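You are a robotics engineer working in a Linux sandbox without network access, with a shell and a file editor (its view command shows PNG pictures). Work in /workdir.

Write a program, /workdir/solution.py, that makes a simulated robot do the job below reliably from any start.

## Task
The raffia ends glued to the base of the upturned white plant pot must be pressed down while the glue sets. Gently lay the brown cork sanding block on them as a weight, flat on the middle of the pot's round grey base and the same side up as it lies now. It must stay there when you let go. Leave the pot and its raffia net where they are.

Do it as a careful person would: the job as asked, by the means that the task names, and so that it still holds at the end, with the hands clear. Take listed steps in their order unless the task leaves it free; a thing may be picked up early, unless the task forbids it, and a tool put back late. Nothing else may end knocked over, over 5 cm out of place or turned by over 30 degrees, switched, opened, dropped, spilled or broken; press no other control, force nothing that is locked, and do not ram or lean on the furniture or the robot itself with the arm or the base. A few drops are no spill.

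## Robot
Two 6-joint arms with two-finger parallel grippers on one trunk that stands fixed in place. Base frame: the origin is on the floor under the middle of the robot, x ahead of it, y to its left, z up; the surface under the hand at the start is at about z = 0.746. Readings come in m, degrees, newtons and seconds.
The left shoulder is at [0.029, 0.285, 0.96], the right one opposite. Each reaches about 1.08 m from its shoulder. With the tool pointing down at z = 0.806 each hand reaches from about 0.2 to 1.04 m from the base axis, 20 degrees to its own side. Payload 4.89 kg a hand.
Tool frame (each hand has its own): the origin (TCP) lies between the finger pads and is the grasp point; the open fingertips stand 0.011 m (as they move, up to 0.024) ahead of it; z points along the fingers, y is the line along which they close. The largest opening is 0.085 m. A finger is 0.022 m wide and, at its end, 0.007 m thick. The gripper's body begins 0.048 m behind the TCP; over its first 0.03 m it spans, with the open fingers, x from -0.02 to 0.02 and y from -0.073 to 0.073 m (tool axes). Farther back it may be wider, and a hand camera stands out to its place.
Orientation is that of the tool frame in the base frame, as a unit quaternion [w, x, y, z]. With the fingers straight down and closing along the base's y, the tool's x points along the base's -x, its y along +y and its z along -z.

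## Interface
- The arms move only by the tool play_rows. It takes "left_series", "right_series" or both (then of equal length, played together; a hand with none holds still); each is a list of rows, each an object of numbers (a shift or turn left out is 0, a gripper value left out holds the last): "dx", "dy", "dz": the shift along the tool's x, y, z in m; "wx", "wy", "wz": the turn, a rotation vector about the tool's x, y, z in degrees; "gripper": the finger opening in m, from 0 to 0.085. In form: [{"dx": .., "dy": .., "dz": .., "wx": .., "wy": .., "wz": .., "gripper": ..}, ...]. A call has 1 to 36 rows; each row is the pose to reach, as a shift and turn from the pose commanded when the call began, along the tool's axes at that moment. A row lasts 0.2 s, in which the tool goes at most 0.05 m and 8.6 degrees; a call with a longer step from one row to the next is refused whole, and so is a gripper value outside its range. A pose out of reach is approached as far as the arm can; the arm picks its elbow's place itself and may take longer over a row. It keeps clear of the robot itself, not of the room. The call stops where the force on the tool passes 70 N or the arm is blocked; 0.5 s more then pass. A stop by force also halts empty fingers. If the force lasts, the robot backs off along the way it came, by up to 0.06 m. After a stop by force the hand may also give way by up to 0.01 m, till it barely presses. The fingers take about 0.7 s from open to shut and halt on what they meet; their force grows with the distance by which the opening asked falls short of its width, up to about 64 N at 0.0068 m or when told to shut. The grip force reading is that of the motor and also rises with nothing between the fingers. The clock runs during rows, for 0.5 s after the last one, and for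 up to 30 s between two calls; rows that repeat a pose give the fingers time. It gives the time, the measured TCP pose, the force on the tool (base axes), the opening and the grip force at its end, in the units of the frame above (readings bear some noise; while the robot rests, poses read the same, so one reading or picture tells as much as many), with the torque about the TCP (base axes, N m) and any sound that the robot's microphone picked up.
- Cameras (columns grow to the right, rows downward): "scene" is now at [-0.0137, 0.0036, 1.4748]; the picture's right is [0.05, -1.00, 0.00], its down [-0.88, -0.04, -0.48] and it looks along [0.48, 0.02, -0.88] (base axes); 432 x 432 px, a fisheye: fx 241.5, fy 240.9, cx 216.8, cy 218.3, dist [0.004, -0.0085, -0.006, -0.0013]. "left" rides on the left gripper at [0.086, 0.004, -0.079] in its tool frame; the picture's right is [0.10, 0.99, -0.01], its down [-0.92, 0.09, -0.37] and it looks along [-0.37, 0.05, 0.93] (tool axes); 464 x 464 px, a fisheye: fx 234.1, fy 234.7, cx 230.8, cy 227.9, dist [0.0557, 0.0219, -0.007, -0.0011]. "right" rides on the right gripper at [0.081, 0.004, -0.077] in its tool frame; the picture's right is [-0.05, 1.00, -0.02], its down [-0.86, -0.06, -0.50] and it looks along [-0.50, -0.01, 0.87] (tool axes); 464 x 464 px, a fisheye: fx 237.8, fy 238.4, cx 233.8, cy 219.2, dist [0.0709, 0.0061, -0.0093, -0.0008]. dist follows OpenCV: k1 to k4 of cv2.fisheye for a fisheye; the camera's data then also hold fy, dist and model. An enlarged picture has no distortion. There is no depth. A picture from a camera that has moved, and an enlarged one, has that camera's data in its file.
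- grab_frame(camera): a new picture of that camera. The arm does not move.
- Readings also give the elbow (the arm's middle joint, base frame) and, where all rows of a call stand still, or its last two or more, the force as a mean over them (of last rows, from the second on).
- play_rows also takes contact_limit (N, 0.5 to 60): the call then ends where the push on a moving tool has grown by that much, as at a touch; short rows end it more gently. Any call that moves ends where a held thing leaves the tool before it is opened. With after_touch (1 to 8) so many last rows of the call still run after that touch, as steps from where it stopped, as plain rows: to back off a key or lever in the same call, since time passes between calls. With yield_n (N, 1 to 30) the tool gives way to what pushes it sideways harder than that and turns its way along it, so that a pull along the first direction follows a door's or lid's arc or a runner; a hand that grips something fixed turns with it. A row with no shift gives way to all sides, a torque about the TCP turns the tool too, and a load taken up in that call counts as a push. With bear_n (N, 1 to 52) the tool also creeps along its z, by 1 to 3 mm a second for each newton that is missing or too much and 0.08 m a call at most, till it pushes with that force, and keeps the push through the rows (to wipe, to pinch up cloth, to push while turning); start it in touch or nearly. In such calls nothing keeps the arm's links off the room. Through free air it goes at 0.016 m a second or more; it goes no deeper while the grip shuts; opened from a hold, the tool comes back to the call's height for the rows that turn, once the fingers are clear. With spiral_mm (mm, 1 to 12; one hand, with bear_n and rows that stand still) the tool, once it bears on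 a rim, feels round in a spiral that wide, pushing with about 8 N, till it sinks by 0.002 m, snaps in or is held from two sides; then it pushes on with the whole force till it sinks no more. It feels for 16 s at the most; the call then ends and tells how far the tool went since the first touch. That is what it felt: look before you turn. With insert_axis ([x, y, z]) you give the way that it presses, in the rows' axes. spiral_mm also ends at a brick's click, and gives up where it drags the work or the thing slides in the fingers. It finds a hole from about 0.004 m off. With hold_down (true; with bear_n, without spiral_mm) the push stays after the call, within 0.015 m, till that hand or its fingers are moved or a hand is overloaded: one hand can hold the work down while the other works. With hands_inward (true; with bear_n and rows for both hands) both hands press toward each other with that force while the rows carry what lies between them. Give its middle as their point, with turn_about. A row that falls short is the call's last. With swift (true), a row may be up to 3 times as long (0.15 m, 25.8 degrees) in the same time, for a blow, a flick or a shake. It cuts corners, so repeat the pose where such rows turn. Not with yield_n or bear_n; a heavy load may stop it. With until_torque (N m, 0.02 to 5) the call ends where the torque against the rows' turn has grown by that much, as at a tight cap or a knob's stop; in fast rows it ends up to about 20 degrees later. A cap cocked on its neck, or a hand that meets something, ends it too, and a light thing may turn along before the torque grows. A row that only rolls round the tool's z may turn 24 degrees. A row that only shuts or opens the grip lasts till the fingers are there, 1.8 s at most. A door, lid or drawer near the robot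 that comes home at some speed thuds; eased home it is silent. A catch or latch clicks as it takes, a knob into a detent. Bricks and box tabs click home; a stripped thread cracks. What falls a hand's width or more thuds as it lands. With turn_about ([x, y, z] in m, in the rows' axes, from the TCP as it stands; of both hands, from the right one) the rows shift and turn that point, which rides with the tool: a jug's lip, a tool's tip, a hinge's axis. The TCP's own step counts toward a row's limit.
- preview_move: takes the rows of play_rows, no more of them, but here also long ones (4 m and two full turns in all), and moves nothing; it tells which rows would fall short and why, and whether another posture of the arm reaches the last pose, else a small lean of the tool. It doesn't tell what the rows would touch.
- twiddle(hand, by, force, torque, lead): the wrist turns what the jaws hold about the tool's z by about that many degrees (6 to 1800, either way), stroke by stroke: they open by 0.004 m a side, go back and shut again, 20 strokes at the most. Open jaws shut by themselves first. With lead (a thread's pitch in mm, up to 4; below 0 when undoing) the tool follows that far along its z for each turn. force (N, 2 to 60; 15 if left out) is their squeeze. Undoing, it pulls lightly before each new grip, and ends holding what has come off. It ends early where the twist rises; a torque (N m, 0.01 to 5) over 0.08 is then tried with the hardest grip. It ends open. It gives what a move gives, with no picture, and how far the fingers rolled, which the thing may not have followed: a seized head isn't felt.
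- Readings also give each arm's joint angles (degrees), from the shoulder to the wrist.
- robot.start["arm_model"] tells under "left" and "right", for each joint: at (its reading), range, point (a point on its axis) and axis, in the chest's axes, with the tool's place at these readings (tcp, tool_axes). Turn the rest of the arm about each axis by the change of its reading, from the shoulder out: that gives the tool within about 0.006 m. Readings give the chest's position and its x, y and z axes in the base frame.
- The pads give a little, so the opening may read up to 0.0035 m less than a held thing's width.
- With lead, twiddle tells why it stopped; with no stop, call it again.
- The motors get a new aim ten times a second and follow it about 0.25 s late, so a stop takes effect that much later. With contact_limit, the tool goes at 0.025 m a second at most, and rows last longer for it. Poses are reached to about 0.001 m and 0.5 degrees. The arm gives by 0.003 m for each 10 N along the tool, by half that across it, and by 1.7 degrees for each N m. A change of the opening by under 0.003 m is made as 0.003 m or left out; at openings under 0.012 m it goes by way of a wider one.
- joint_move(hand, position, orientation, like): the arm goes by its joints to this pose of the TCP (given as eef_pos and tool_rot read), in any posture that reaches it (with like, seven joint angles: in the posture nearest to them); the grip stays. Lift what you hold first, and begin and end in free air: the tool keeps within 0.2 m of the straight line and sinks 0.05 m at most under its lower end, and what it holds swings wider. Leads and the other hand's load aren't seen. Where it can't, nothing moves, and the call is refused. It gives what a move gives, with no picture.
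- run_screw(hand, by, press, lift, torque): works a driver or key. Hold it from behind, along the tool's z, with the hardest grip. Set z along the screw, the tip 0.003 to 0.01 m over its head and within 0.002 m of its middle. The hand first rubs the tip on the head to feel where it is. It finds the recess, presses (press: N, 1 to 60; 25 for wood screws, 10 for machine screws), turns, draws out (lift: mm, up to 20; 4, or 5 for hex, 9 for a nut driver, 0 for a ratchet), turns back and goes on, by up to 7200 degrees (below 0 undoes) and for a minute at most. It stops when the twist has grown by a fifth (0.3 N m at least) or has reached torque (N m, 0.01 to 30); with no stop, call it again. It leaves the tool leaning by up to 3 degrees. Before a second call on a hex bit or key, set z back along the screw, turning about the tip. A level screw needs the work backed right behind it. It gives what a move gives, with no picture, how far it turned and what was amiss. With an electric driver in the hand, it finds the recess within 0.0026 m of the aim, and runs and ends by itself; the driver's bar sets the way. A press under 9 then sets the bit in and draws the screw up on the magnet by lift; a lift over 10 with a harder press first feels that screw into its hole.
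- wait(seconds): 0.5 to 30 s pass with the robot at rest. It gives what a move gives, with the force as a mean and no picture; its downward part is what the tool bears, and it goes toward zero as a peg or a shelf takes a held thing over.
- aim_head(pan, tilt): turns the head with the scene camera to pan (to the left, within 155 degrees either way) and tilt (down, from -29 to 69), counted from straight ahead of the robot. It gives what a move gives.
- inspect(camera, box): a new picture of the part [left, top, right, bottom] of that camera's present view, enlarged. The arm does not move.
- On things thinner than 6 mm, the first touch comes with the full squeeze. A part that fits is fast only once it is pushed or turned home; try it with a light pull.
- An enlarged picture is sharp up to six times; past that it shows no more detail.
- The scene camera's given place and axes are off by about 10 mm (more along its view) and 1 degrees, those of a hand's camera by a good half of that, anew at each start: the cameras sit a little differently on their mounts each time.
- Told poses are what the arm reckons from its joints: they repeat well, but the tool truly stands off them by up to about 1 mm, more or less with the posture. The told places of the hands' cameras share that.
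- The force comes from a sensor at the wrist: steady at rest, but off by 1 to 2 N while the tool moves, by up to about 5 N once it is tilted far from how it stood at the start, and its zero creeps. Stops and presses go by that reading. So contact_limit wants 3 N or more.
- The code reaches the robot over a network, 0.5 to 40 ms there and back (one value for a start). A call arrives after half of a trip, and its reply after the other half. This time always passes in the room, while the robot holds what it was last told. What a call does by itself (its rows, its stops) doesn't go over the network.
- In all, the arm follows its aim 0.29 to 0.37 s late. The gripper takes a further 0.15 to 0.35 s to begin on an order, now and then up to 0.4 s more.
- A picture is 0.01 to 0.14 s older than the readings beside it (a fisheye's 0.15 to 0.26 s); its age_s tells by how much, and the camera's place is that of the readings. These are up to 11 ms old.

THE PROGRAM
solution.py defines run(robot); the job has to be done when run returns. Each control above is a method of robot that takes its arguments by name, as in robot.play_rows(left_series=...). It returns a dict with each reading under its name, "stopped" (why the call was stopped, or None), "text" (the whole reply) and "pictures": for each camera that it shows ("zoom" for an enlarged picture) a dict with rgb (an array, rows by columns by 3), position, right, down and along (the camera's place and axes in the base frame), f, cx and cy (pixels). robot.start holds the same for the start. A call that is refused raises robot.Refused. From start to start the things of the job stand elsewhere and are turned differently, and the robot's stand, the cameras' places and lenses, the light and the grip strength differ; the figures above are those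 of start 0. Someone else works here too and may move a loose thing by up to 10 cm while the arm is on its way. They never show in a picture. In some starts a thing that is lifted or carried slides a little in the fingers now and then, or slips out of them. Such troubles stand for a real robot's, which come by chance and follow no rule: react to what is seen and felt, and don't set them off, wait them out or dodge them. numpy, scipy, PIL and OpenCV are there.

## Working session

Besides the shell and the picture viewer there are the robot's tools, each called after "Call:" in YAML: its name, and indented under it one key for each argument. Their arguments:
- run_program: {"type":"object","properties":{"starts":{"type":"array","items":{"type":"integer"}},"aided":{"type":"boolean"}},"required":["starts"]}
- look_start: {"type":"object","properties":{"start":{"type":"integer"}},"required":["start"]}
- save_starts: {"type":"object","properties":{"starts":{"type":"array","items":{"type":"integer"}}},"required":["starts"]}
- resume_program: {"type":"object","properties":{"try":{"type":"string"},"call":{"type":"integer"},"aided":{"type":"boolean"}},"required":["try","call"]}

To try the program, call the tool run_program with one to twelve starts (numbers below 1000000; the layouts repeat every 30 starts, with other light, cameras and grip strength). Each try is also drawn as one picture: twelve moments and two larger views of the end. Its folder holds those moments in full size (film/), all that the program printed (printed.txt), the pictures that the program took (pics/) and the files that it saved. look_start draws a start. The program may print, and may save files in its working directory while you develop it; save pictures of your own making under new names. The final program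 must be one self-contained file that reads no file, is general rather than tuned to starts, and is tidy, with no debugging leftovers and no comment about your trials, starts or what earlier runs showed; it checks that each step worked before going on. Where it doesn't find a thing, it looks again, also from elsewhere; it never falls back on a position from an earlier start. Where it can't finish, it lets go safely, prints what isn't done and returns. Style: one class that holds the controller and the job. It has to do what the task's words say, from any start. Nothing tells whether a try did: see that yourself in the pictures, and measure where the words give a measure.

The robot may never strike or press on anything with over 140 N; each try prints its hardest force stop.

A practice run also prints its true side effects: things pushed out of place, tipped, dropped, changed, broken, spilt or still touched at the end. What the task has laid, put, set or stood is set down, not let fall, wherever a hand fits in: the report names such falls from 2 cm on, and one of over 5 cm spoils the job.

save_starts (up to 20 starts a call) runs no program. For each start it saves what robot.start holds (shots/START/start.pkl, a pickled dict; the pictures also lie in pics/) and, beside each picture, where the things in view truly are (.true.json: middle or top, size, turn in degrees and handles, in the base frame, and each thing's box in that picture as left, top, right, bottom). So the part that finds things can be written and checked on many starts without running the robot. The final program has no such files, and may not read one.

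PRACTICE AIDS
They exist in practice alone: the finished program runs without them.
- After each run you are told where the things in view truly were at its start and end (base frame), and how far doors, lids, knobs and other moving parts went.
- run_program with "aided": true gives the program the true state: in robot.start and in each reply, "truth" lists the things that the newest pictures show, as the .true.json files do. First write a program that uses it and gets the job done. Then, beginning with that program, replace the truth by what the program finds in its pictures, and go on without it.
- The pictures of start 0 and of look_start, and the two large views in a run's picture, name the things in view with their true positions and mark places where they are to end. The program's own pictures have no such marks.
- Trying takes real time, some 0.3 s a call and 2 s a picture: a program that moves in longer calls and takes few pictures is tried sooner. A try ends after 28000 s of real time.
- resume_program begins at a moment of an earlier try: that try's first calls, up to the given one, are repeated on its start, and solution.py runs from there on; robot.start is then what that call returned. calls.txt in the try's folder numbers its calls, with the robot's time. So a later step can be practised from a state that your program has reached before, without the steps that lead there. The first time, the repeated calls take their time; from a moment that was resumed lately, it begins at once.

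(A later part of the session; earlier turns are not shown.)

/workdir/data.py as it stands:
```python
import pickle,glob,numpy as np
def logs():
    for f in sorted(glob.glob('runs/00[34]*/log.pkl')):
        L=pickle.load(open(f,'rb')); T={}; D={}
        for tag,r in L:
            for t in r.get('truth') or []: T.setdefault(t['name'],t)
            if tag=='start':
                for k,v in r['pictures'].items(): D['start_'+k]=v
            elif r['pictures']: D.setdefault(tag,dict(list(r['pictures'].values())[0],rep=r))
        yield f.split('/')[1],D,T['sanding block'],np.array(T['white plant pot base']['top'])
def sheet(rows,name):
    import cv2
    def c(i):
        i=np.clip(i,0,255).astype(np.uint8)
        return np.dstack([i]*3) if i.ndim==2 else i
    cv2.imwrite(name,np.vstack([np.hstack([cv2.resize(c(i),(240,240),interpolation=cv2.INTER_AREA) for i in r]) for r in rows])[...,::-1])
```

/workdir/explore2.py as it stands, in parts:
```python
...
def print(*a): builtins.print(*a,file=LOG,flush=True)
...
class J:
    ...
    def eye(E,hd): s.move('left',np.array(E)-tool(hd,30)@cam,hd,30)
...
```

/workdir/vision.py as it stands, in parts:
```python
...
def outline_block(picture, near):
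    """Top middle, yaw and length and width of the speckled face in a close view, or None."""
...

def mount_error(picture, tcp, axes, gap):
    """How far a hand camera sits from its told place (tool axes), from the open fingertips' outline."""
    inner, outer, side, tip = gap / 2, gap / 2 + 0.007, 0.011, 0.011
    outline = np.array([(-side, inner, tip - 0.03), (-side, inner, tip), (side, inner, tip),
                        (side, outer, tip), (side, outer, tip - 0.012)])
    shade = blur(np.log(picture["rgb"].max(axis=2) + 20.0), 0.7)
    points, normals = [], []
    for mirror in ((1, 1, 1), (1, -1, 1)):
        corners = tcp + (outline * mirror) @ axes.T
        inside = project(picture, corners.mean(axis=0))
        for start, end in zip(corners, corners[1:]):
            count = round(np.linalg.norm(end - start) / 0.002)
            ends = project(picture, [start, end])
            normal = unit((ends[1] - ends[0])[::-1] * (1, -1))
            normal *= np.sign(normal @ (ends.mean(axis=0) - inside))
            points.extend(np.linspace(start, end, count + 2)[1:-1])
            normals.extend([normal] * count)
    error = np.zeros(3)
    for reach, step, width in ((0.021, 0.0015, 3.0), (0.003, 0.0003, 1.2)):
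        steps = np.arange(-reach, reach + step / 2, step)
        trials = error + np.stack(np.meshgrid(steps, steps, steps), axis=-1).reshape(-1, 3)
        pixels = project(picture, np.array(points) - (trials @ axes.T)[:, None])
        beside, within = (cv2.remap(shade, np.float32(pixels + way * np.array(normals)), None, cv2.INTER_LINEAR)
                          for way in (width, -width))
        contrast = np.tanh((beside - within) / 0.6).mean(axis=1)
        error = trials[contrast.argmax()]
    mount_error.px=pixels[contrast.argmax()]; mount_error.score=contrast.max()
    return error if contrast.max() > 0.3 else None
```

View /workdir/m.png

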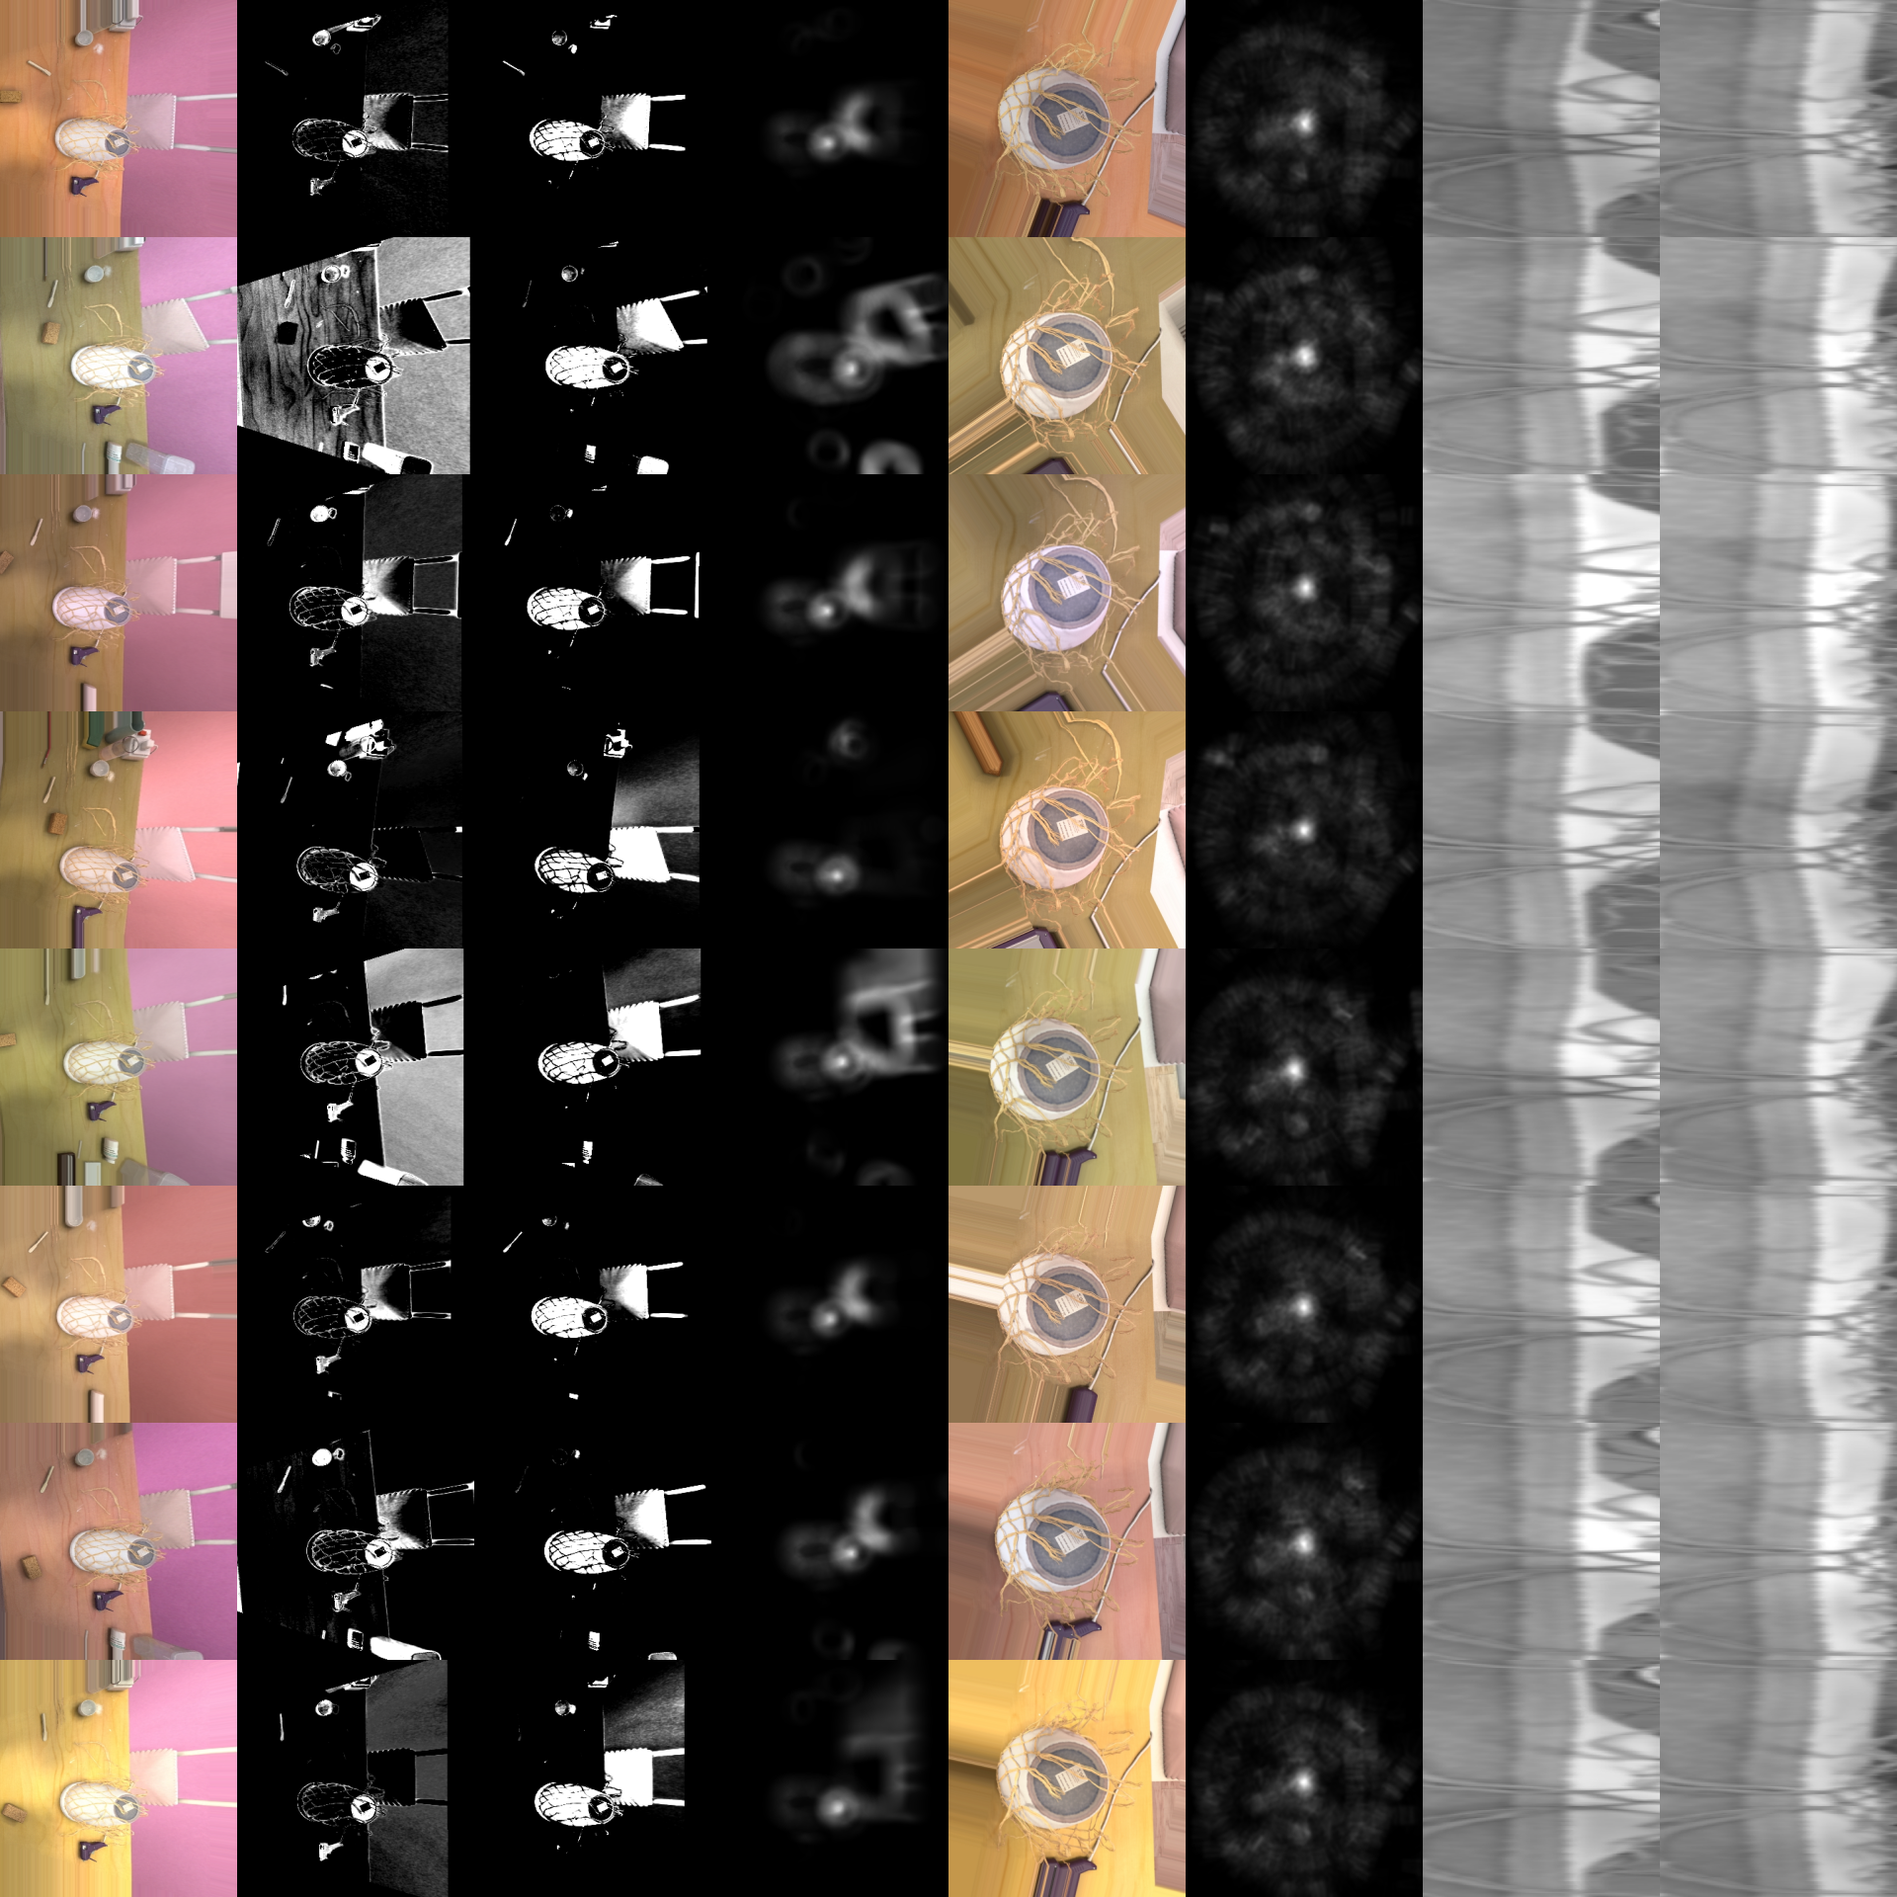

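```bash
cd /workdir; python3 - <<'E'
s=open('vision.py').read()
s=s.replace("def mount_error(picture, tcp, axes, gap):","def mount_error(picture, gap):").replace("corners = tcp + (outline * mirror) @ axes.T","corners = outline * mirror").replace("(trials @ axes.T)[:, None]","trials[:, None]")
open('vision.py','w').write(s)
s=open('data.py').read()
s=s.replace("D['start_'+k]=v","D['start_'+k]=dict(v,rep=r)")
s+='''
def in_tool(r,h):
    from scipy.spatial.transform import Rotation
    c=r['pictures'][h]; R=Rotation.from_quat(np.roll(r[h+'_tool_rot'],-1)).as_matrix()
    return dict(c,position=(c['position']-r[h+'_eef_pos'])@R,**{k:c[k]@R for k in('right','down','along')})
def ax(c): return np.stack([c[k] for k in('right','down','along')],1)
'''
open('data.py','w').write(s)
E
cat > t3.py <<'E'
from vision import *; from data import *
import time
np.set_printoptions(precision=1,suppress=True,linewidth=200)
ims=[]
for n,D,B,P in logs():
    b=np.array(B['centre'])+[0,0,.015]; o=[n]; M=in_tool(D['start_left']['rep'],'left')
    for tag in ('start_left','b1'):
        c=D[tag]
        e=mount_error(dict(M,rgb=c['rgb']),.0853); o+=[e*1000,round(mount_error.score,2)]
    im=cv2.resize(c['rgb'],None,fx=3,fy=3,interpolation=cv2.INTER_CUBIC)
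    for p in mount_error.px: cv2.circle(im,tuple(np.round(p*3+1).astype(int)),1,(0,255,0),-1)
    m=(mount_error.px.mean(0)*3).astype(int); ims.append(im[m[1]-150:m[1]+150,m[0]-400:m[0]+400])
    for tag in('b1z','b2z'):
        if tag in D:
            c=dict(D[tag]); R=ax(c)@ax(M).T; c['position']=c['position']+R@e
            r=outline_block(c,b)
            o+=['|',((r[0]-b)@R)[:2]*1000,r[2]*1000] if r else ['|',None]
    print(*o)
cv2.imwrite('m3.png',np.vstack([np.hstack(ims[i:i+2]) for i in range(0,6,2)])[...,::-1])
E
python3 t3.py
```

```text
003_start0 [ 4.2 10.2 -8.1] 0.56 [-1.5  7.2 -3. ] 0.62 | [-1.7 -0.8] [109.   61.5] | [ 0.4 -0.2] [108.   61.5]
003_start1 [0.3 3.  8.1] 0.6 [0.6 3.  8.1] 0.59 | [1.4 1.6] [110.   62.5] | [2.1 0.4] [108.  62.]
004_start10 [-4.8 -3.   1.5] 0.55 [ 0.3 -0.6 -3.9] 0.44 | [-0.4  3.4] [110.5  66. ]
004_start12 [ 2.1  1.8 -3.3] 0.63 [ 2.4  1.5 -3.6] 0.65 | [-1.3  4.4] [109.  62.] | [1.  1.7] [107.5  61.5]
004_start13 [7.2 5.1 9.9] 0.59 [6.9 5.1 9.9] 0.59 | [-5.8 -1.7] [107.  61.] | [-2.1 -1.4] [109.  61.]
004_start14 [1.8 3.6 1.5] 0.63 [10.2 -0.9 -6.9] 0.44 | [ 5.8 -6.1] [114.   64.5] | [ 4.8 -5.6] [114.5  65. ]
004_start2 [-1.8  4.8  7.8] 0.61 [ 8.7  0.  -3.3] 0.54 | [ 2.8 -4.3] [113.5  65. ] | [ 3.8 -4.8] [115.   65.5]
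004_start3 [-2.1  7.5  0.3] 0.62 [-2.1  7.5  0. ] 0.56 | [-2.3  0.2] [108.   61.5] | [-0.7  0.5] [107.5  61. ]
004_start4 [-4.2  0.9  4.5] 0.66 [-4.2  0.9  4.5] 0.62 | [0.2 0. ] [109.5  62. ] | [1.4 1. ] [108.5  61. ]
004_start6 [-3.3  1.2 10.2] 0.59 [-3.   1.2 10.2] 0.59 | [-5.2 -4.8] [115.5  62. ] | [-3.7 -4.3] [111.  62.]
004_start9 [-3.3 -0.9  9.3] 0.6 [-3.6 -0.9  9.3] 0.58 | [-1.2 -0.7] [109.   61.5] | [1.  0.1] [107.5  61. ]
```

View /workdir/m3.png

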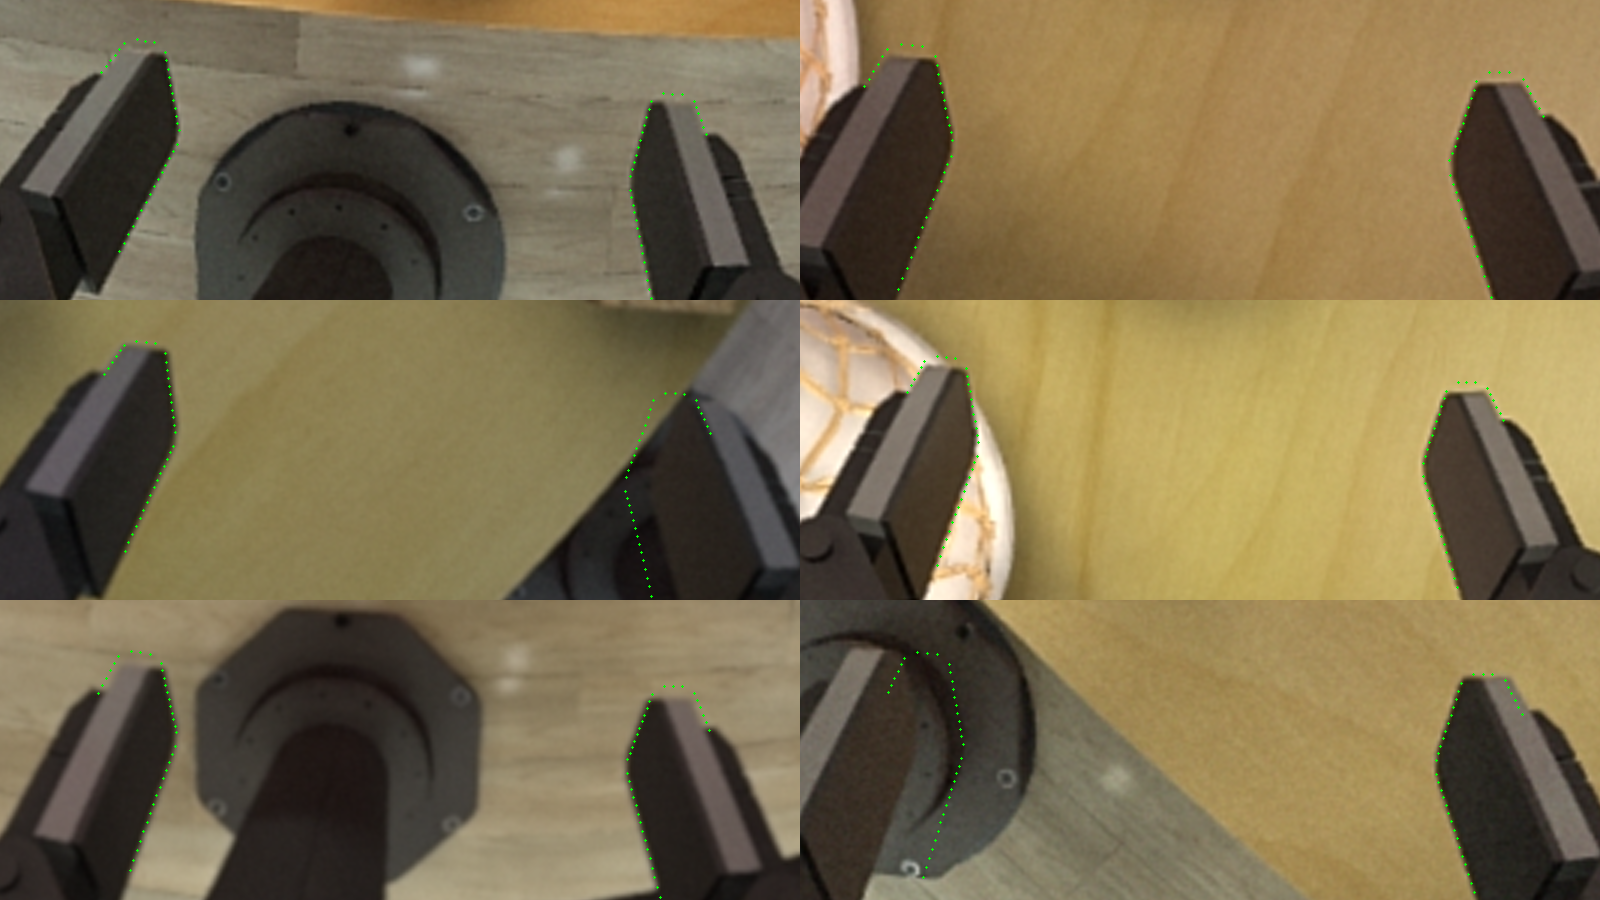

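```bash
cd /workdir; python3 - <<'E'
s=open('vision.py').read()
s=s.replace("def mount_error(picture, gap):","def mount_error(picture, gap, side=.0103, thick=.0065, tip=.011):").replace("inner, outer, side, tip = gap / 2, gap / 2 + 0.007, 0.011, 0.011","inner, outer = gap / 2, gap / 2 + thick")
s=s.replace("tip - 0.012)])","tip - 0.01)])")
open('vision.py','w').write(s)
E
cat > t4.py <<'E'
from vision import *; from data import *
np.set_printoptions(precision=1,suppress=True,linewidth=200)
A=[]
for n,D,B,P in logs():
    M=in_tool(D['start_left']['rep'],'left'); M['rgb']=np.max([D[t]['rgb'] for t in('start_left','pot1','pot2')],0); A.append((n,D,B,P,M))
for side in(.0095,.01,.0105,.011):
    print(side,[round(float(np.mean([(mount_error(a[4],.0853,side,th),mount_error.score)[1] for a in A[:6]])),3) for th in(.006,.0065,.007,.0075)])
ims=[]
for n,D,B,P,M in A:
    b=np.array(B['centre'])+[0,0,.015]; e=mount_error(M,.0853,.01,.007); o=[n,e*1000,round(mount_error.score,2)]
    for tag in('b1z','b2z','b3'):
        if tag in D:
            c=dict(D[tag]); R=ax(c)@ax(M).T; c['position']=c['position']+R@e
            r=outline_block(c,b)
            o+=['|',((r[0]-b)@R)[:2]*1000,r[2]*1000] if r else ['|',None]
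    print(*o)
E
python3 t4.py
```

```text
0.0095 [0.689, 0.691, 0.697, 0.703]
0.01 [0.682, 0.69, 0.703, 0.703]
0.0105 [0.667, 0.681, 0.688, 0.675]
0.011 [0.658, 0.661, 0.654, 0.626]
003_start0 [-0.9  7.2 -3. ] 0.71 | [-1.1 -0.8] [109.5  62.5] | [ 0.9 -0.1] [108.   61.5] | [ 2.  -0.7] [107.5  60.5]
003_start1 [1.2 3.  8.1] 0.7 | [2.  1.4] [110.5  63. ] | [2.5 0.6] [108.   61.5] | [ 2.1 -0.3] [107.   61.5]
004_start10 [-3.9 -3.   1.5] 0.68 | [-2.4 -1.9] [108.  64.]
004_start12 [ 2.7  1.8 -3.3] 0.73 | [-1.1  4.6] [109.5  61.5] | [1.5 2.2] [107.5  61.5] | [2.9 0.5] [107.  61.]
004_start13 [8.1 5.1 9.9] 0.68 | [-5.  -1.7] [107.  61.] | [-1.1 -1.2] [109.   60.5] | None
004_start14 [2.1 3.6 1.8] 0.72 | [ 1.3 -1.5] [109.  62.] | [ 2.4 -0.8] [108.  61.] | [ 2.4 -0.8] [107.  60.]
004_start2 [-1.2  4.8  7.5] 0.75 | [-2.1  0.9] [108.5  62. ] | [1.1 0.5] [106.5  61. ] | [2.  0.1] [106.5  60. ]
004_start3 [-1.5  7.5  0.3] 0.7 | [-1.6  0.2] [108.5  61.5] | [-0.   0.5] [107.  61.] | [1.1 0.3] [107.  60.]
004_start4 [-3.9  0.6  4.8] 0.73 | [ 0.7 -0.2] [109.5  61.5] | [1.7 0.7] [108.  61.] | [1.7 0.5] [108.  61.]
004_start6 [-2.7  1.2 10.2] 0.67 | [-5.2 -4.8] [115.5  62. ] | [-3.4 -4.3] [111.5  62. ] | [-0.4 -3.7] [107.5  62.5]
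004_start9 [-2.7 -0.9  9.3] 0.68 | [-0.6 -0.7] [108.5  61.5] | [1.7 0.1] [108.  61.] | [ 2.7 -0.1] [107.5  60.5]
```

```bash
cd /workdir; cat > vision.py <<'E'
"""Lay the cork sanding block flat on the middle of the upturned pot's grey base."""
from types import SimpleNamespace

import cv2
import numpy as np
from scipy.ndimage import gaussian_filter1d
from scipy.optimize import least_squares
from scipy.spatial.transform import Rotation

UP = np.array([0.0, 0.0, 1.0])
LEVEL = np.eye(3)

# Rough sizes (m) that guide the search; places and heights are measured.
TABLE_Z = 0.75
BLOCK_SIZE = np.array([0.11, 0.062, 0.03])
POT_HEIGHT = 0.17
POT_RADIUS = 0.115
BASE_RADIUS = 0.056


def unit(vectors):
    return vectors / np.linalg.norm(vectors, axis=-1, keepdims=True)


def turned(yaw):
    return Rotation.from_euler("z", yaw, degrees=True).as_matrix()


def blur(image, sigma):
    return cv2.GaussianBlur(np.float32(image), (0, 0), sigma)


def sample(image, pixels):
    return cv2.remap(np.float32(image), np.float32(pixels), None, cv2.INTER_LINEAR,
                     borderMode=cv2.BORDER_REPLICATE)


def mean_under(image, mask):
    return cv2.filter2D(np.float32(image), -1, np.float32(mask / mask.sum()))


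def square_grid(reach, pitch):
    steps = np.arange(-round(reach / pitch), round(reach / pitch) + 1) * pitch
    return np.stack(np.meshgrid(steps, steps), axis=-1)


def project(picture, points):
    """Pixels at which points show in a fisheye or an enlarged picture."""
    offset = np.asarray(points) - picture["position"]
    x, y, z = (offset @ picture[axis] for axis in ("right", "down", "along"))
    if picture.get("model") == "fisheye":
        radius = np.hypot(x, y) + 1e-12
        angle = np.minimum(np.arctan2(radius, z), 1.4)
        scale = angle * np.polyval([*picture["dist"][::-1], 1.0], angle**2) / radius
    else:
        scale = 1.0 / np.maximum(z, 1e-3)
    return np.stack([picture["cx"] + picture["f"] * scale * x,
                     picture["cy"] + picture.get("fy", picture["f"]) * scale * y], axis=-1)


def redraw(picture, origin, half, pitch, axes=LEVEL):
    """The picture drawn to scale on the x-y plane of `axes` through `origin`."""
    counts = np.round(np.broadcast_to(half, 2) / pitch).astype(int)
    grid = np.stack(np.meshgrid(*(np.arange(2 * n + 1) for n in counts)), axis=-1)

    def place(cells):
        return origin + (np.asarray(cells) - counts) * pitch @ axes[:, :2].T

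    pixels = project(picture, place(grid))
    rgb = sample(picture["rgb"], pixels)
    inside = np.all((pixels > 0) & (pixels < np.array(picture["rgb"].shape[1::-1]) - 1), axis=-1)
    return SimpleNamespace(rgb=rgb, shade=np.log(rgb.mean(axis=2) + 10), place=place,
                           seen=inside & (rgb.max(axis=2) > 15))


def crossing(eyes, targets):
    """The point nearest to the sight lines from `eyes` to `targets`, and their worst miss."""
    across = [LEVEL - np.outer(ray, ray) for ray in unit(np.subtract(targets, eyes))]
    point = np.linalg.solve(sum(across), sum(a @ eye for a, eye in zip(across, eyes)))
    return point, max(np.linalg.norm(a @ (point - eye)) for a, eye in zip(across, eyes))


def mount_error(picture, gap):
    """How far a hand camera sits from its told place, by the outline of the open fingertips.

    The picture's camera data and the result are in the tool frame. None if the outline isn't clear.
    """
    inner, outer, side, tip = gap / 2, gap / 2 + 0.007, 0.01, 0.011
    outline = np.array([(-side, inner, tip - 0.03), (-side, inner, tip), (side, inner, tip),
                        (side, outer, tip), (side, outer, tip - 0.01)])
    points, normals = [], []
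    for corners in (outline, outline * (1, -1, 1)):
        inside = project(picture, corners.mean(axis=0))
        for start, end in zip(corners, corners[1:]):
            count = round(np.linalg.norm(end - start) / 0.002)
            ends = project(picture, [start, end])
            normal = unit((ends[1] - ends[0])[::-1] * (1, -1))
            points.extend(np.linspace(start, end, count + 2)[1:-1])
            normals.extend([normal * np.sign(normal @ (ends.mean(axis=0) - inside))] * count)
    shade = blur(np.log(picture["rgb"].max(axis=2) + 20.0), 0.7)
    error = np.zeros(3)
    for reach, step, width in ((0.0225, 0.0015, 3.0), (0.003, 0.0003, 1.2)):
        steps = np.arange(-reach, reach + step / 2, step)
        guesses = error + np.stack(np.meshgrid(steps, steps, steps), axis=-1).reshape(-1, 3)
        pixels = project(picture, np.array(points) - guesses[:, None])
        out = width * np.array(normals)
        contrast = np.tanh((sample(shade, pixels + out) - sample(shade, pixels - out)) / 0.6).mean(axis=1)
        error = guesses[contrast.argmax()]
    mount_error.score = contrast.max()  #DBG
    return error if contrast.max() > 0.45 else None


def speckle(shade):
    """Grain that runs in no one direction, at 1 mm a pixel: high on cork, low on wood and edges."""
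    gy, gx = np.gradient(blur(shade, 0.8) - blur(shade, 3))
    xx, yy, xy = (blur(product, 3) for product in (gx * gx, gy * gy, gx * gy))
    return np.sqrt(np.maximum((xx + yy) / 2 - np.hypot((xx - yy) / 2, xy), 0))


def brown(plan):
    red, green, blue = np.moveaxis(blur(plan.rgb, 2), 2, 0)
    return (red > 1.15 * blue) & (red > 0.9 * green) & (green > 0.95 * blue) & plan.seen


def spot_block(picture, near, half):
    """Rough middle and yaw of a block-sized patch of brown speckle on the level of `near`, or None."""
    plan = redraw(picture, near, half, 0.001)
    cork = (np.minimum(speckle(plan.shade), 0.02) * brown(plan))[::2, ::2]
    best, found = 0.0035, None
    for yaw in range(0, 180, 5):
        beyond = (np.abs(square_grid(0.09, 0.002) @ turned(yaw)[:2, :2]) - BLOCK_SIZE[:2] / 2).max(axis=-1)
        mean = mean_under(cork, beyond < 0)
        spread = np.sqrt(np.maximum(mean_under(cork**2, beyond < 0) - mean**2, 0))
        score = mean - mean_under(cork, (beyond > 0.006) & (beyond < 0.02)) - spread / 2
        _, peak, _, cell = cv2.minMaxLoc(score)
        if peak > best:
            best, found = peak, (plan.place(2 * np.array(cell)), float(yaw))
    spot_block.score = best  #DBG
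    return found


def outline_block(picture, near, rough_yaw):
    """Middle, yaw, and length and width of the speckled face seen from straight above, or None."""
    fits = []
    for yaw in rough_yaw + np.arange(-7, 7.1, 0.5):
        plan = redraw(picture, near, BLOCK_SIZE[:2] / 2 + 0.02, 0.0005, turned(yaw))
        sharpness, edges = [], []
        for shade in (plan.shade.T, plan.shade):
            strip = shade[:, 55:-55]
            grain = np.abs(gaussian_filter1d(strip, 1.2) - gaussian_filter1d(strip, 8)).mean(axis=1)
            rise = gaussian_filter1d(np.minimum(grain / np.median(grain), 0.8), 2, order=1)
            low, high = rise[:70].argmax(), len(rise) - 70 + rise[-70:].argmin()
            sharpness += [rise[low], -rise[high]]
            edges.append((low, high))
        fits.append((sharpness, plan.place(np.mean(edges, axis=1)), yaw, np.ptp(edges, axis=1) * 0.0005))
    sharpness, middle, yaw, size = max(fits, key=lambda fit: sum(fit[0]))
    outline_block.score = min(sharpness)  #DBG
    if min(sharpness) < 0.015 or np.any(np.abs(size / BLOCK_SIZE[:2] - 1) > 0.2):
        return None
    return middle, yaw, size


def flecks(picture, middle, axes, half):
    """Places and descriptors of the flecks that the picture shows on a plane."""
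    plan = redraw(picture, middle, half, 0.0005, axes)
    grain = blur(plan.shade, 1.0) - blur(plan.shade, 12)
    image = np.uint8(np.clip(128 + 45 * grain / np.sqrt(blur(grain**2, 16) + 0.03**2), 0, 255))
    points, descriptors = cv2.SIFT_create().detectAndCompute(image, np.uint8(plan.seen))
    return plan.place(np.reshape([point.pt for point in points], (-1, 2))), descriptors


def match_face(picture, pattern, middle, axes, half):
    """Middle and axes of the face with the known fleck pattern, sought round a guess, or None."""
    marks, known = pattern
    places, descriptors = flecks(picture, middle, axes, half)
    if len(places) < 20:
        return None
    pairs = [(best.queryIdx, best.trainIdx) for best, second in cv2.BFMatcher().knnMatch(known, descriptors, k=2)
             if best.distance < 0.8 * second.distance]
    if len(pairs) < 20:
        return None
    marks, places = marks[[pair[0] for pair in pairs]], places[[pair[1] for pair in pairs]]
    warp, agree = cv2.findHomography(marks[:, :2] * 1000, (places - middle) @ axes[:, :2] * 1000, cv2.RANSAC, 1.0)
    if warp is None or agree.sum() < 20:
        return None
    marks, rays = marks[agree.ravel() > 0], unit(places[agree.ravel() > 0] - picture["position"])

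    def pose(change):
        return middle + axes @ change[:3], axes @ Rotation.from_rotvec(change[3:]).as_matrix()

    def misfit(change):
        new_middle, new_axes = pose(change)
        return (unit(new_middle + marks @ new_axes.T - picture["position"]) - rays).ravel()

    guess = [*warp[:2, 2] / 1000, 0, 0, 0, np.arctan2(warp[1, 0], warp[0, 0])]
    match_face.score = int(agree.sum())  #DBG
    return pose(least_squares(misfit, guess, loss="soft_l1", f_scale=0.002, x_scale="jac").x)


def spot_base(picture, near, half):
    """Rough middle of a grey disc on a white, netted body, on the level of `near`, or None."""
    top, waist = (redraw(picture, near - drop * UP, half, 0.002) for drop in (0, 0.6 * POT_HEIGHT))
    brightest = np.percentile(picture["rgb"].min(axis=2), 99)

    def tones(plan):
        low, high = plan.rgb.min(axis=2), plan.rgb.max(axis=2)
        neutral = np.clip((low / (high + 1) - 0.58) / 0.14, 0, 1) * plan.seen
        light = np.clip((low / brightest - 0.62) / 0.14, 0, 1)
        return neutral * (1 - light) * (low > 0.2 * brightest), neutral * light

    (grey, white), (_, body) = tones(top), tones(waist)
    warmth = np.log((waist.rgb[..., 0] + 10) / (waist.rgb[..., 2] + 10))
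    net = np.minimum(np.abs(blur(warmth, 0.8) - blur(warmth, 4)) / 0.04, 1)
    radius = np.linalg.norm(square_grid(0.09, 0.002), axis=-1) / BASE_RADIUS
    score = (mean_under(grey, radius < 1) * np.minimum(mean_under(white, (radius > 1) & (radius < 1.5)), 0.5)
             * mean_under(body, radius < 1.2) * mean_under(net, radius < 1.2))
    _, peak, _, cell = cv2.minMaxLoc(score)
    spot_base.score = (peak, cv2.circle(score.copy(), cell, 35, 0, -1).max())  #DBG
    return top.place(cell) if peak > 0.03 else None


def outline_base(picture, near):
    """Middle of the rim where the grey base meets the white pot, on the level of `near`, or None."""
    plan = redraw(picture, near, 0.2, 0.001)
    nominal = BASE_RADIUS / 0.001
    blue = blur(np.log(plan.rgb[..., 2] + 10), 0.8)
    slope = np.stack(np.gradient(blue)[::-1], axis=-1)
    on_edge = (np.linalg.norm(slope, axis=-1) > 0.03) & plan.seen
    edges, outward = np.argwhere(on_edge)[:, ::-1], unit(slope[on_edge])
    votes = np.zeros_like(blue)
    for radius in np.arange(0.75 * nominal, 1.2 * nominal):
        hits = np.round(edges - radius * outward).astype(int)
        hits = hits[np.all((hits >= 0) & (hits < len(votes)), axis=1)]
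        np.add.at(votes, (hits[:, 1], hits[:, 0]), 1)
    neutral = (plan.rgb.min(axis=2) > 0.6 * plan.rgb.max(axis=2)) & plan.seen
    middle = np.array(cv2.minMaxLoc(blur(votes, 2) * blur(neutral, 20))[3], float)

    angles = np.radians(np.arange(0, 360, 2))
    spokes = np.stack([np.cos(angles), np.sin(angles)], axis=1)
    radii = np.arange(0.75 * nominal, 1.3 * nominal, 0.25)
    rise = gaussian_filter1d(np.exp(sample(blue, middle + spokes[:, None] * radii[:, None])), 2, order=1)
    radius = radii[np.median(gaussian_filter1d(rise, 6), axis=0).argmax()]
    rim = middle + spokes * radii[np.where(np.abs(radii - radius) < 5, rise, -np.inf).argmax(axis=1), None]
    fit = least_squares(lambda circle: np.linalg.norm(rim - circle[:2], axis=1) - circle[2],
                        [*middle, radius], loss="cauchy", f_scale=0.7)
    outline_base.score = (np.mean(np.abs(fit.fun) < 1.2), fit.x[2])  #DBG
    return plan.place(fit.x[:2]) if np.mean(np.abs(fit.fun) < 1.2) > 0.55 else None
E
cat > t5.py <<'E'
from vision import *; from data import *
import time,json
np.set_printoptions(precision=1,suppress=True,linewidth=200)
for n,D,B,P in logs():
    M=in_tool(D['start_left']['rep'],'left'); M['rgb']=np.max([D[t]['rgb'] for t in('start_left','pot1','pot2')],0); e=mount_error(M,.0853)
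    def fix(t):
        c=dict(D[t]); c['position']=c['position']+ax(c)@ax(M).T@e; return c
    b=np.array(B['centre'])+[0,0,.015]
    r=spot_base(D['zall'],np.array([.85,0,.92]),.5); o=[n,(r-P)[:2]*1000,np.array(spot_base.score)*100]
    E=[];T=[]
    for t in('pot1z','pot2z','pot1','c1'):
        if t in D:
            c=fix(t); q=outline_base(c,r); o+=[np.array(outline_base.score)*[100,1]]; E.append(c['position']); T.append(q)
    p,m=crossing(E[:2],T[:2]); o+=[(p-P)*1000,round(m*1000,1)]
    print(*o)
    if 'end' not in D: continue
    c=fix('b2z'); mid,yaw,size=outline_block(c,*spot_block(c,b,.2)); A=turned(yaw)
    pl,de=flecks(c,mid,A,size/2-.001); pat=((pl-mid)@A,de); o=['     ',len(pl)]
    for t,g,a in(('b1',mid,A),('b3',mid,A),('g0',mid,A),('c3',P+[0,0,.035],LEVEL),('end',P+[0,0,.035],LEVEL),('endz',P+[0,0,.035],LEVEL)):
        t0=time.time(); r=match_face(fix(t) if t!='endz' else D[t],pat,g,a,.11)
        o+=[t,match_face.score,(r[0]-(b if g is mid else g))*1000,round(np.degrees(np.arccos(r[1][2,2])),1)] if r else [t,None]
    print(*o)
for s in range(16):
    d=pickle.load(open(f'shots/{s}/start.pkl','rb')); o=[s]
    for cam in('scene','left'):
        r=spot_base(d['pictures'][cam],np.array([.85,0,.92]),.5); o+=[None if r is None else r[:2]*1000,np.array(spot_base.score)*100]
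    print(*o)
E
python3 t5.py
```

```text
003_start0 [-34. -11.] [24.8 12.4] [97.8 61.2] [96.1 61.5] [96.7 61.3] [96.1 61.4] [ 1.9 -0.   0.9] 0.3
      849 b1 57 [ 0.2  1.5 -1.3] 1.3 b3 402 [ 1.4  0.8 -0.6] 0.0 g0 420 [ 1.2  0.3 -0.4] 0.2 c3 None end None endz None
003_start1 [ -8. -17.] [20.3 16.7] [91.1 61.4] [96.7 62. ] [91.1 61.3] [87.2 61.9] [ 1.7 -2.8  0.4] 0.6
      808 b1 61 [-0.2 -3.3  2.8] 0.6 b3 354 [ 0.7 -2.  -0.8] 0.2 g0 300 [ 0.3 -2.  -0.5] 0.4 c3 349 [ 0.6 -0.6  2.6] 5.8 end 246 [ 2.6 -2.8 -2. ] 1.0 endz 141 [ -6.8 -21.3   1.9] 1.3
004_start10 [-22. -19.] [27.3 13.3] [91.1 59.4] [94.4 59.2] [90.  59.2] [ 0.9 -2.2  0.8] 0.3
004_start12 [ -9. -19.] [23.5  8.4] [91.7 62.1] [97.2 62.3] [92.2 62. ] [92.2 50.8] [ 2.2 -2.8 -1.9] 0.3
      830 b1 49 [-3.8 -1.   1.9] 2.0 b3 371 [-0.3 -3.  -0. ] 0.2 g0 338 [-1.2 -1.4 -0.2] 0.2 c3 338 [ 0.6 -1.  -1.3] 0.4 end 247 [ 1.1 -0.8 -0.3] 0.7 endz 171 [ -4.4 -15.2  -6.1] 1.1
004_start13 [17. -9.] [25.1 15.9] [97.2 62.4] [97.2 63.6] [96.1 62.1] [93.3 62.5] [-2.9  1.4 -1.1] 0.3
      723 b1 26 [-4.4  3.1 -1.2] 0.4 b3 217 [0.7 1.1 0.5] 0.5 g0 270 [ 0.7 -0.4 -0.2] 1.0 c3 228 [ 3.1  0.7 -0.8] 1.0 end 134 [1.3 3.2 1.5] 3.1 endz 192 [ 6.5 -9.6  0.7] 3.5
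004_start14 [-28.   1.] [20.4 14.6] [96.7 62.5] [96.7 62.5] [96.7 62.4] [88.3 62.7] [1.7 0.6 3.5] 0.4
      834 b1 64 [0.6 2.8 3.1] 1.1 b3 391 [ 1.3  1.9 -0.7] 0.3 g0 378 [ 1.3  0.9 -0.3] 0.5 c3 320 [ 1.8  0.7 -0.6] 0.4 end 278 [1.8 2.7 0.1] 3.3 endz 150 [ -1.9  -0.5 -25. ] 2.7
004_start2 [20. -3.] [29.1 17.3] [97.2 63.2] [96.1 63.8] [96.1 63.2] [91.1 51.8] [ 0.6 -1.1  1.4] 0.2
      766 b1 44 [-0.5 -1.4  0.2] 2.5 b3 346 [ 0.8  1.5 -0.3] 0.2 g0 361 [-0.   1.9 -1. ] 0.4 c3 327 [1.4 0.6 1.9] 1.6 end 212 [0.6 2.1 2. ] 4.6 endz 170 [-17.3  -5.7  16.4] 4.0
004_start3 [-11.   5.] [19.8  9.5] [97.2 64.3] [96.1 65.2] [96.7 64.2] [96.7 64.9] [ 1.2 -0.8 -2. ] 0.8
      737 b1 34 [-0.7  0.3 -1.2] 1.5 b3 292 [0.9 0.2 0. ] 0.3 g0 350 [ 0.9  0.  -0.6] 0.4 c3 301 [ 1.5 -0.1 -0.3] 0.4 end 172 [0.1 2.3 0.8] 4.4 endz 153 [ -8.7   1.3 -13.2] 4.1
004_start4 [ 7. -1.] [24.  11.4] [97.8 64.2] [97.8 64.3] [96.7 64.3] [97.2 64.4] [ 1.6 -1.3  3. ] 0.4
      799 b1 50 [1.7 1.  0.6] 1.7 b3 288 [ 1.3 -0.1 -0.2] 0.4 g0 333 [ 1.   0.9 -0.6] 0.3 c3 289 [ 1.2  1.3 -0.8] 0.4 end 204 [ 1.9  2.9 -0.9] 2.7 endz 211 [ 8.2 -1.5 -6.7] 2.6
004_start6 [46.  0.] [24.4 12.6] [91.7 62.4] [96.1 62. ] [91.1 62.2] [90.  61.6] [1.4 2.4 6.3] 0.8
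      743 b1 34 [ 5.9  2.9 -1.5] 1.4 b3 330 [3.9 2.5 0.1] 0.2 g0 412 [ 3.9  3.4 -1. ] 0.2 c3 None end None endz None
004_start9 [-15.  -2.] [22.6 12.7] [97.8 61.4] [96.7 61.1] [97.2 61.2] [96.7 61.2] [ 2.  -1.3  3.2] 0.8
      793 b1 43 [0.3 1.  0.2] 1.2 b3 344 [ 2.3 -0.6 -0.4] 0.2 g0 364 [ 1.2 -0.4 -0.7] 0.3 c3 305 [ 1.6  0.5 -0.4] 0.5 end 243 [ 1.5  2.8 -0.5] 4.0 endz 141 [-3.  -1.5 -2.8] 4.6
0 [846. 110.] [17.   9.1] [872. 112.] [16.4  7.5]
1 [1086.   48.] [9.6 9.6] [942.  80.] [16.1  7.8]
2 [950.  50.] [13.3  8.2] [842. 114.] [8.  6.9]
3 [874.  32.] [5.  4.6] [902. 106.] [6.1 5.8]
4 [878. 110.] [13.2  7.8] [878.  94.] [16.6  6.5]
5 [878.  98.] [4.7 1.8] [1108.  144.] [11.  10.4]
6 [938. 170.] [7.7 5.4] [914. 166.] [16.8 11.4]
7 [900. 224.] [13.2 11.6] [840. 198.] [19.2 12.8]
8 [1050.   58.] [9.3 7.7] [1006.   96.] [10.6  9.4]
9 [1016. -366.] [5.9 5.8] [836.  30.] [17.5 10. ]
10 [852.  78.] [11.8  9.3] [842. 104.] [21.5 14.9]
11 [924. 130.] [12.6  8.1] [780.  62.] [20.2 12. ]
12 [886. 198.] [10.7  3.6] [808. 210.] [13.7 11.2]
13 [982.  46.] [6.6 5. ] [862. -26.] [17.7  8. ]
14 [854.  68.] [5.9 5.1] [840.  82.] [14.1  6.3]
15 [1182. -280.] [8.7 5.9] [784.  68.] [11.5  5.7]
```

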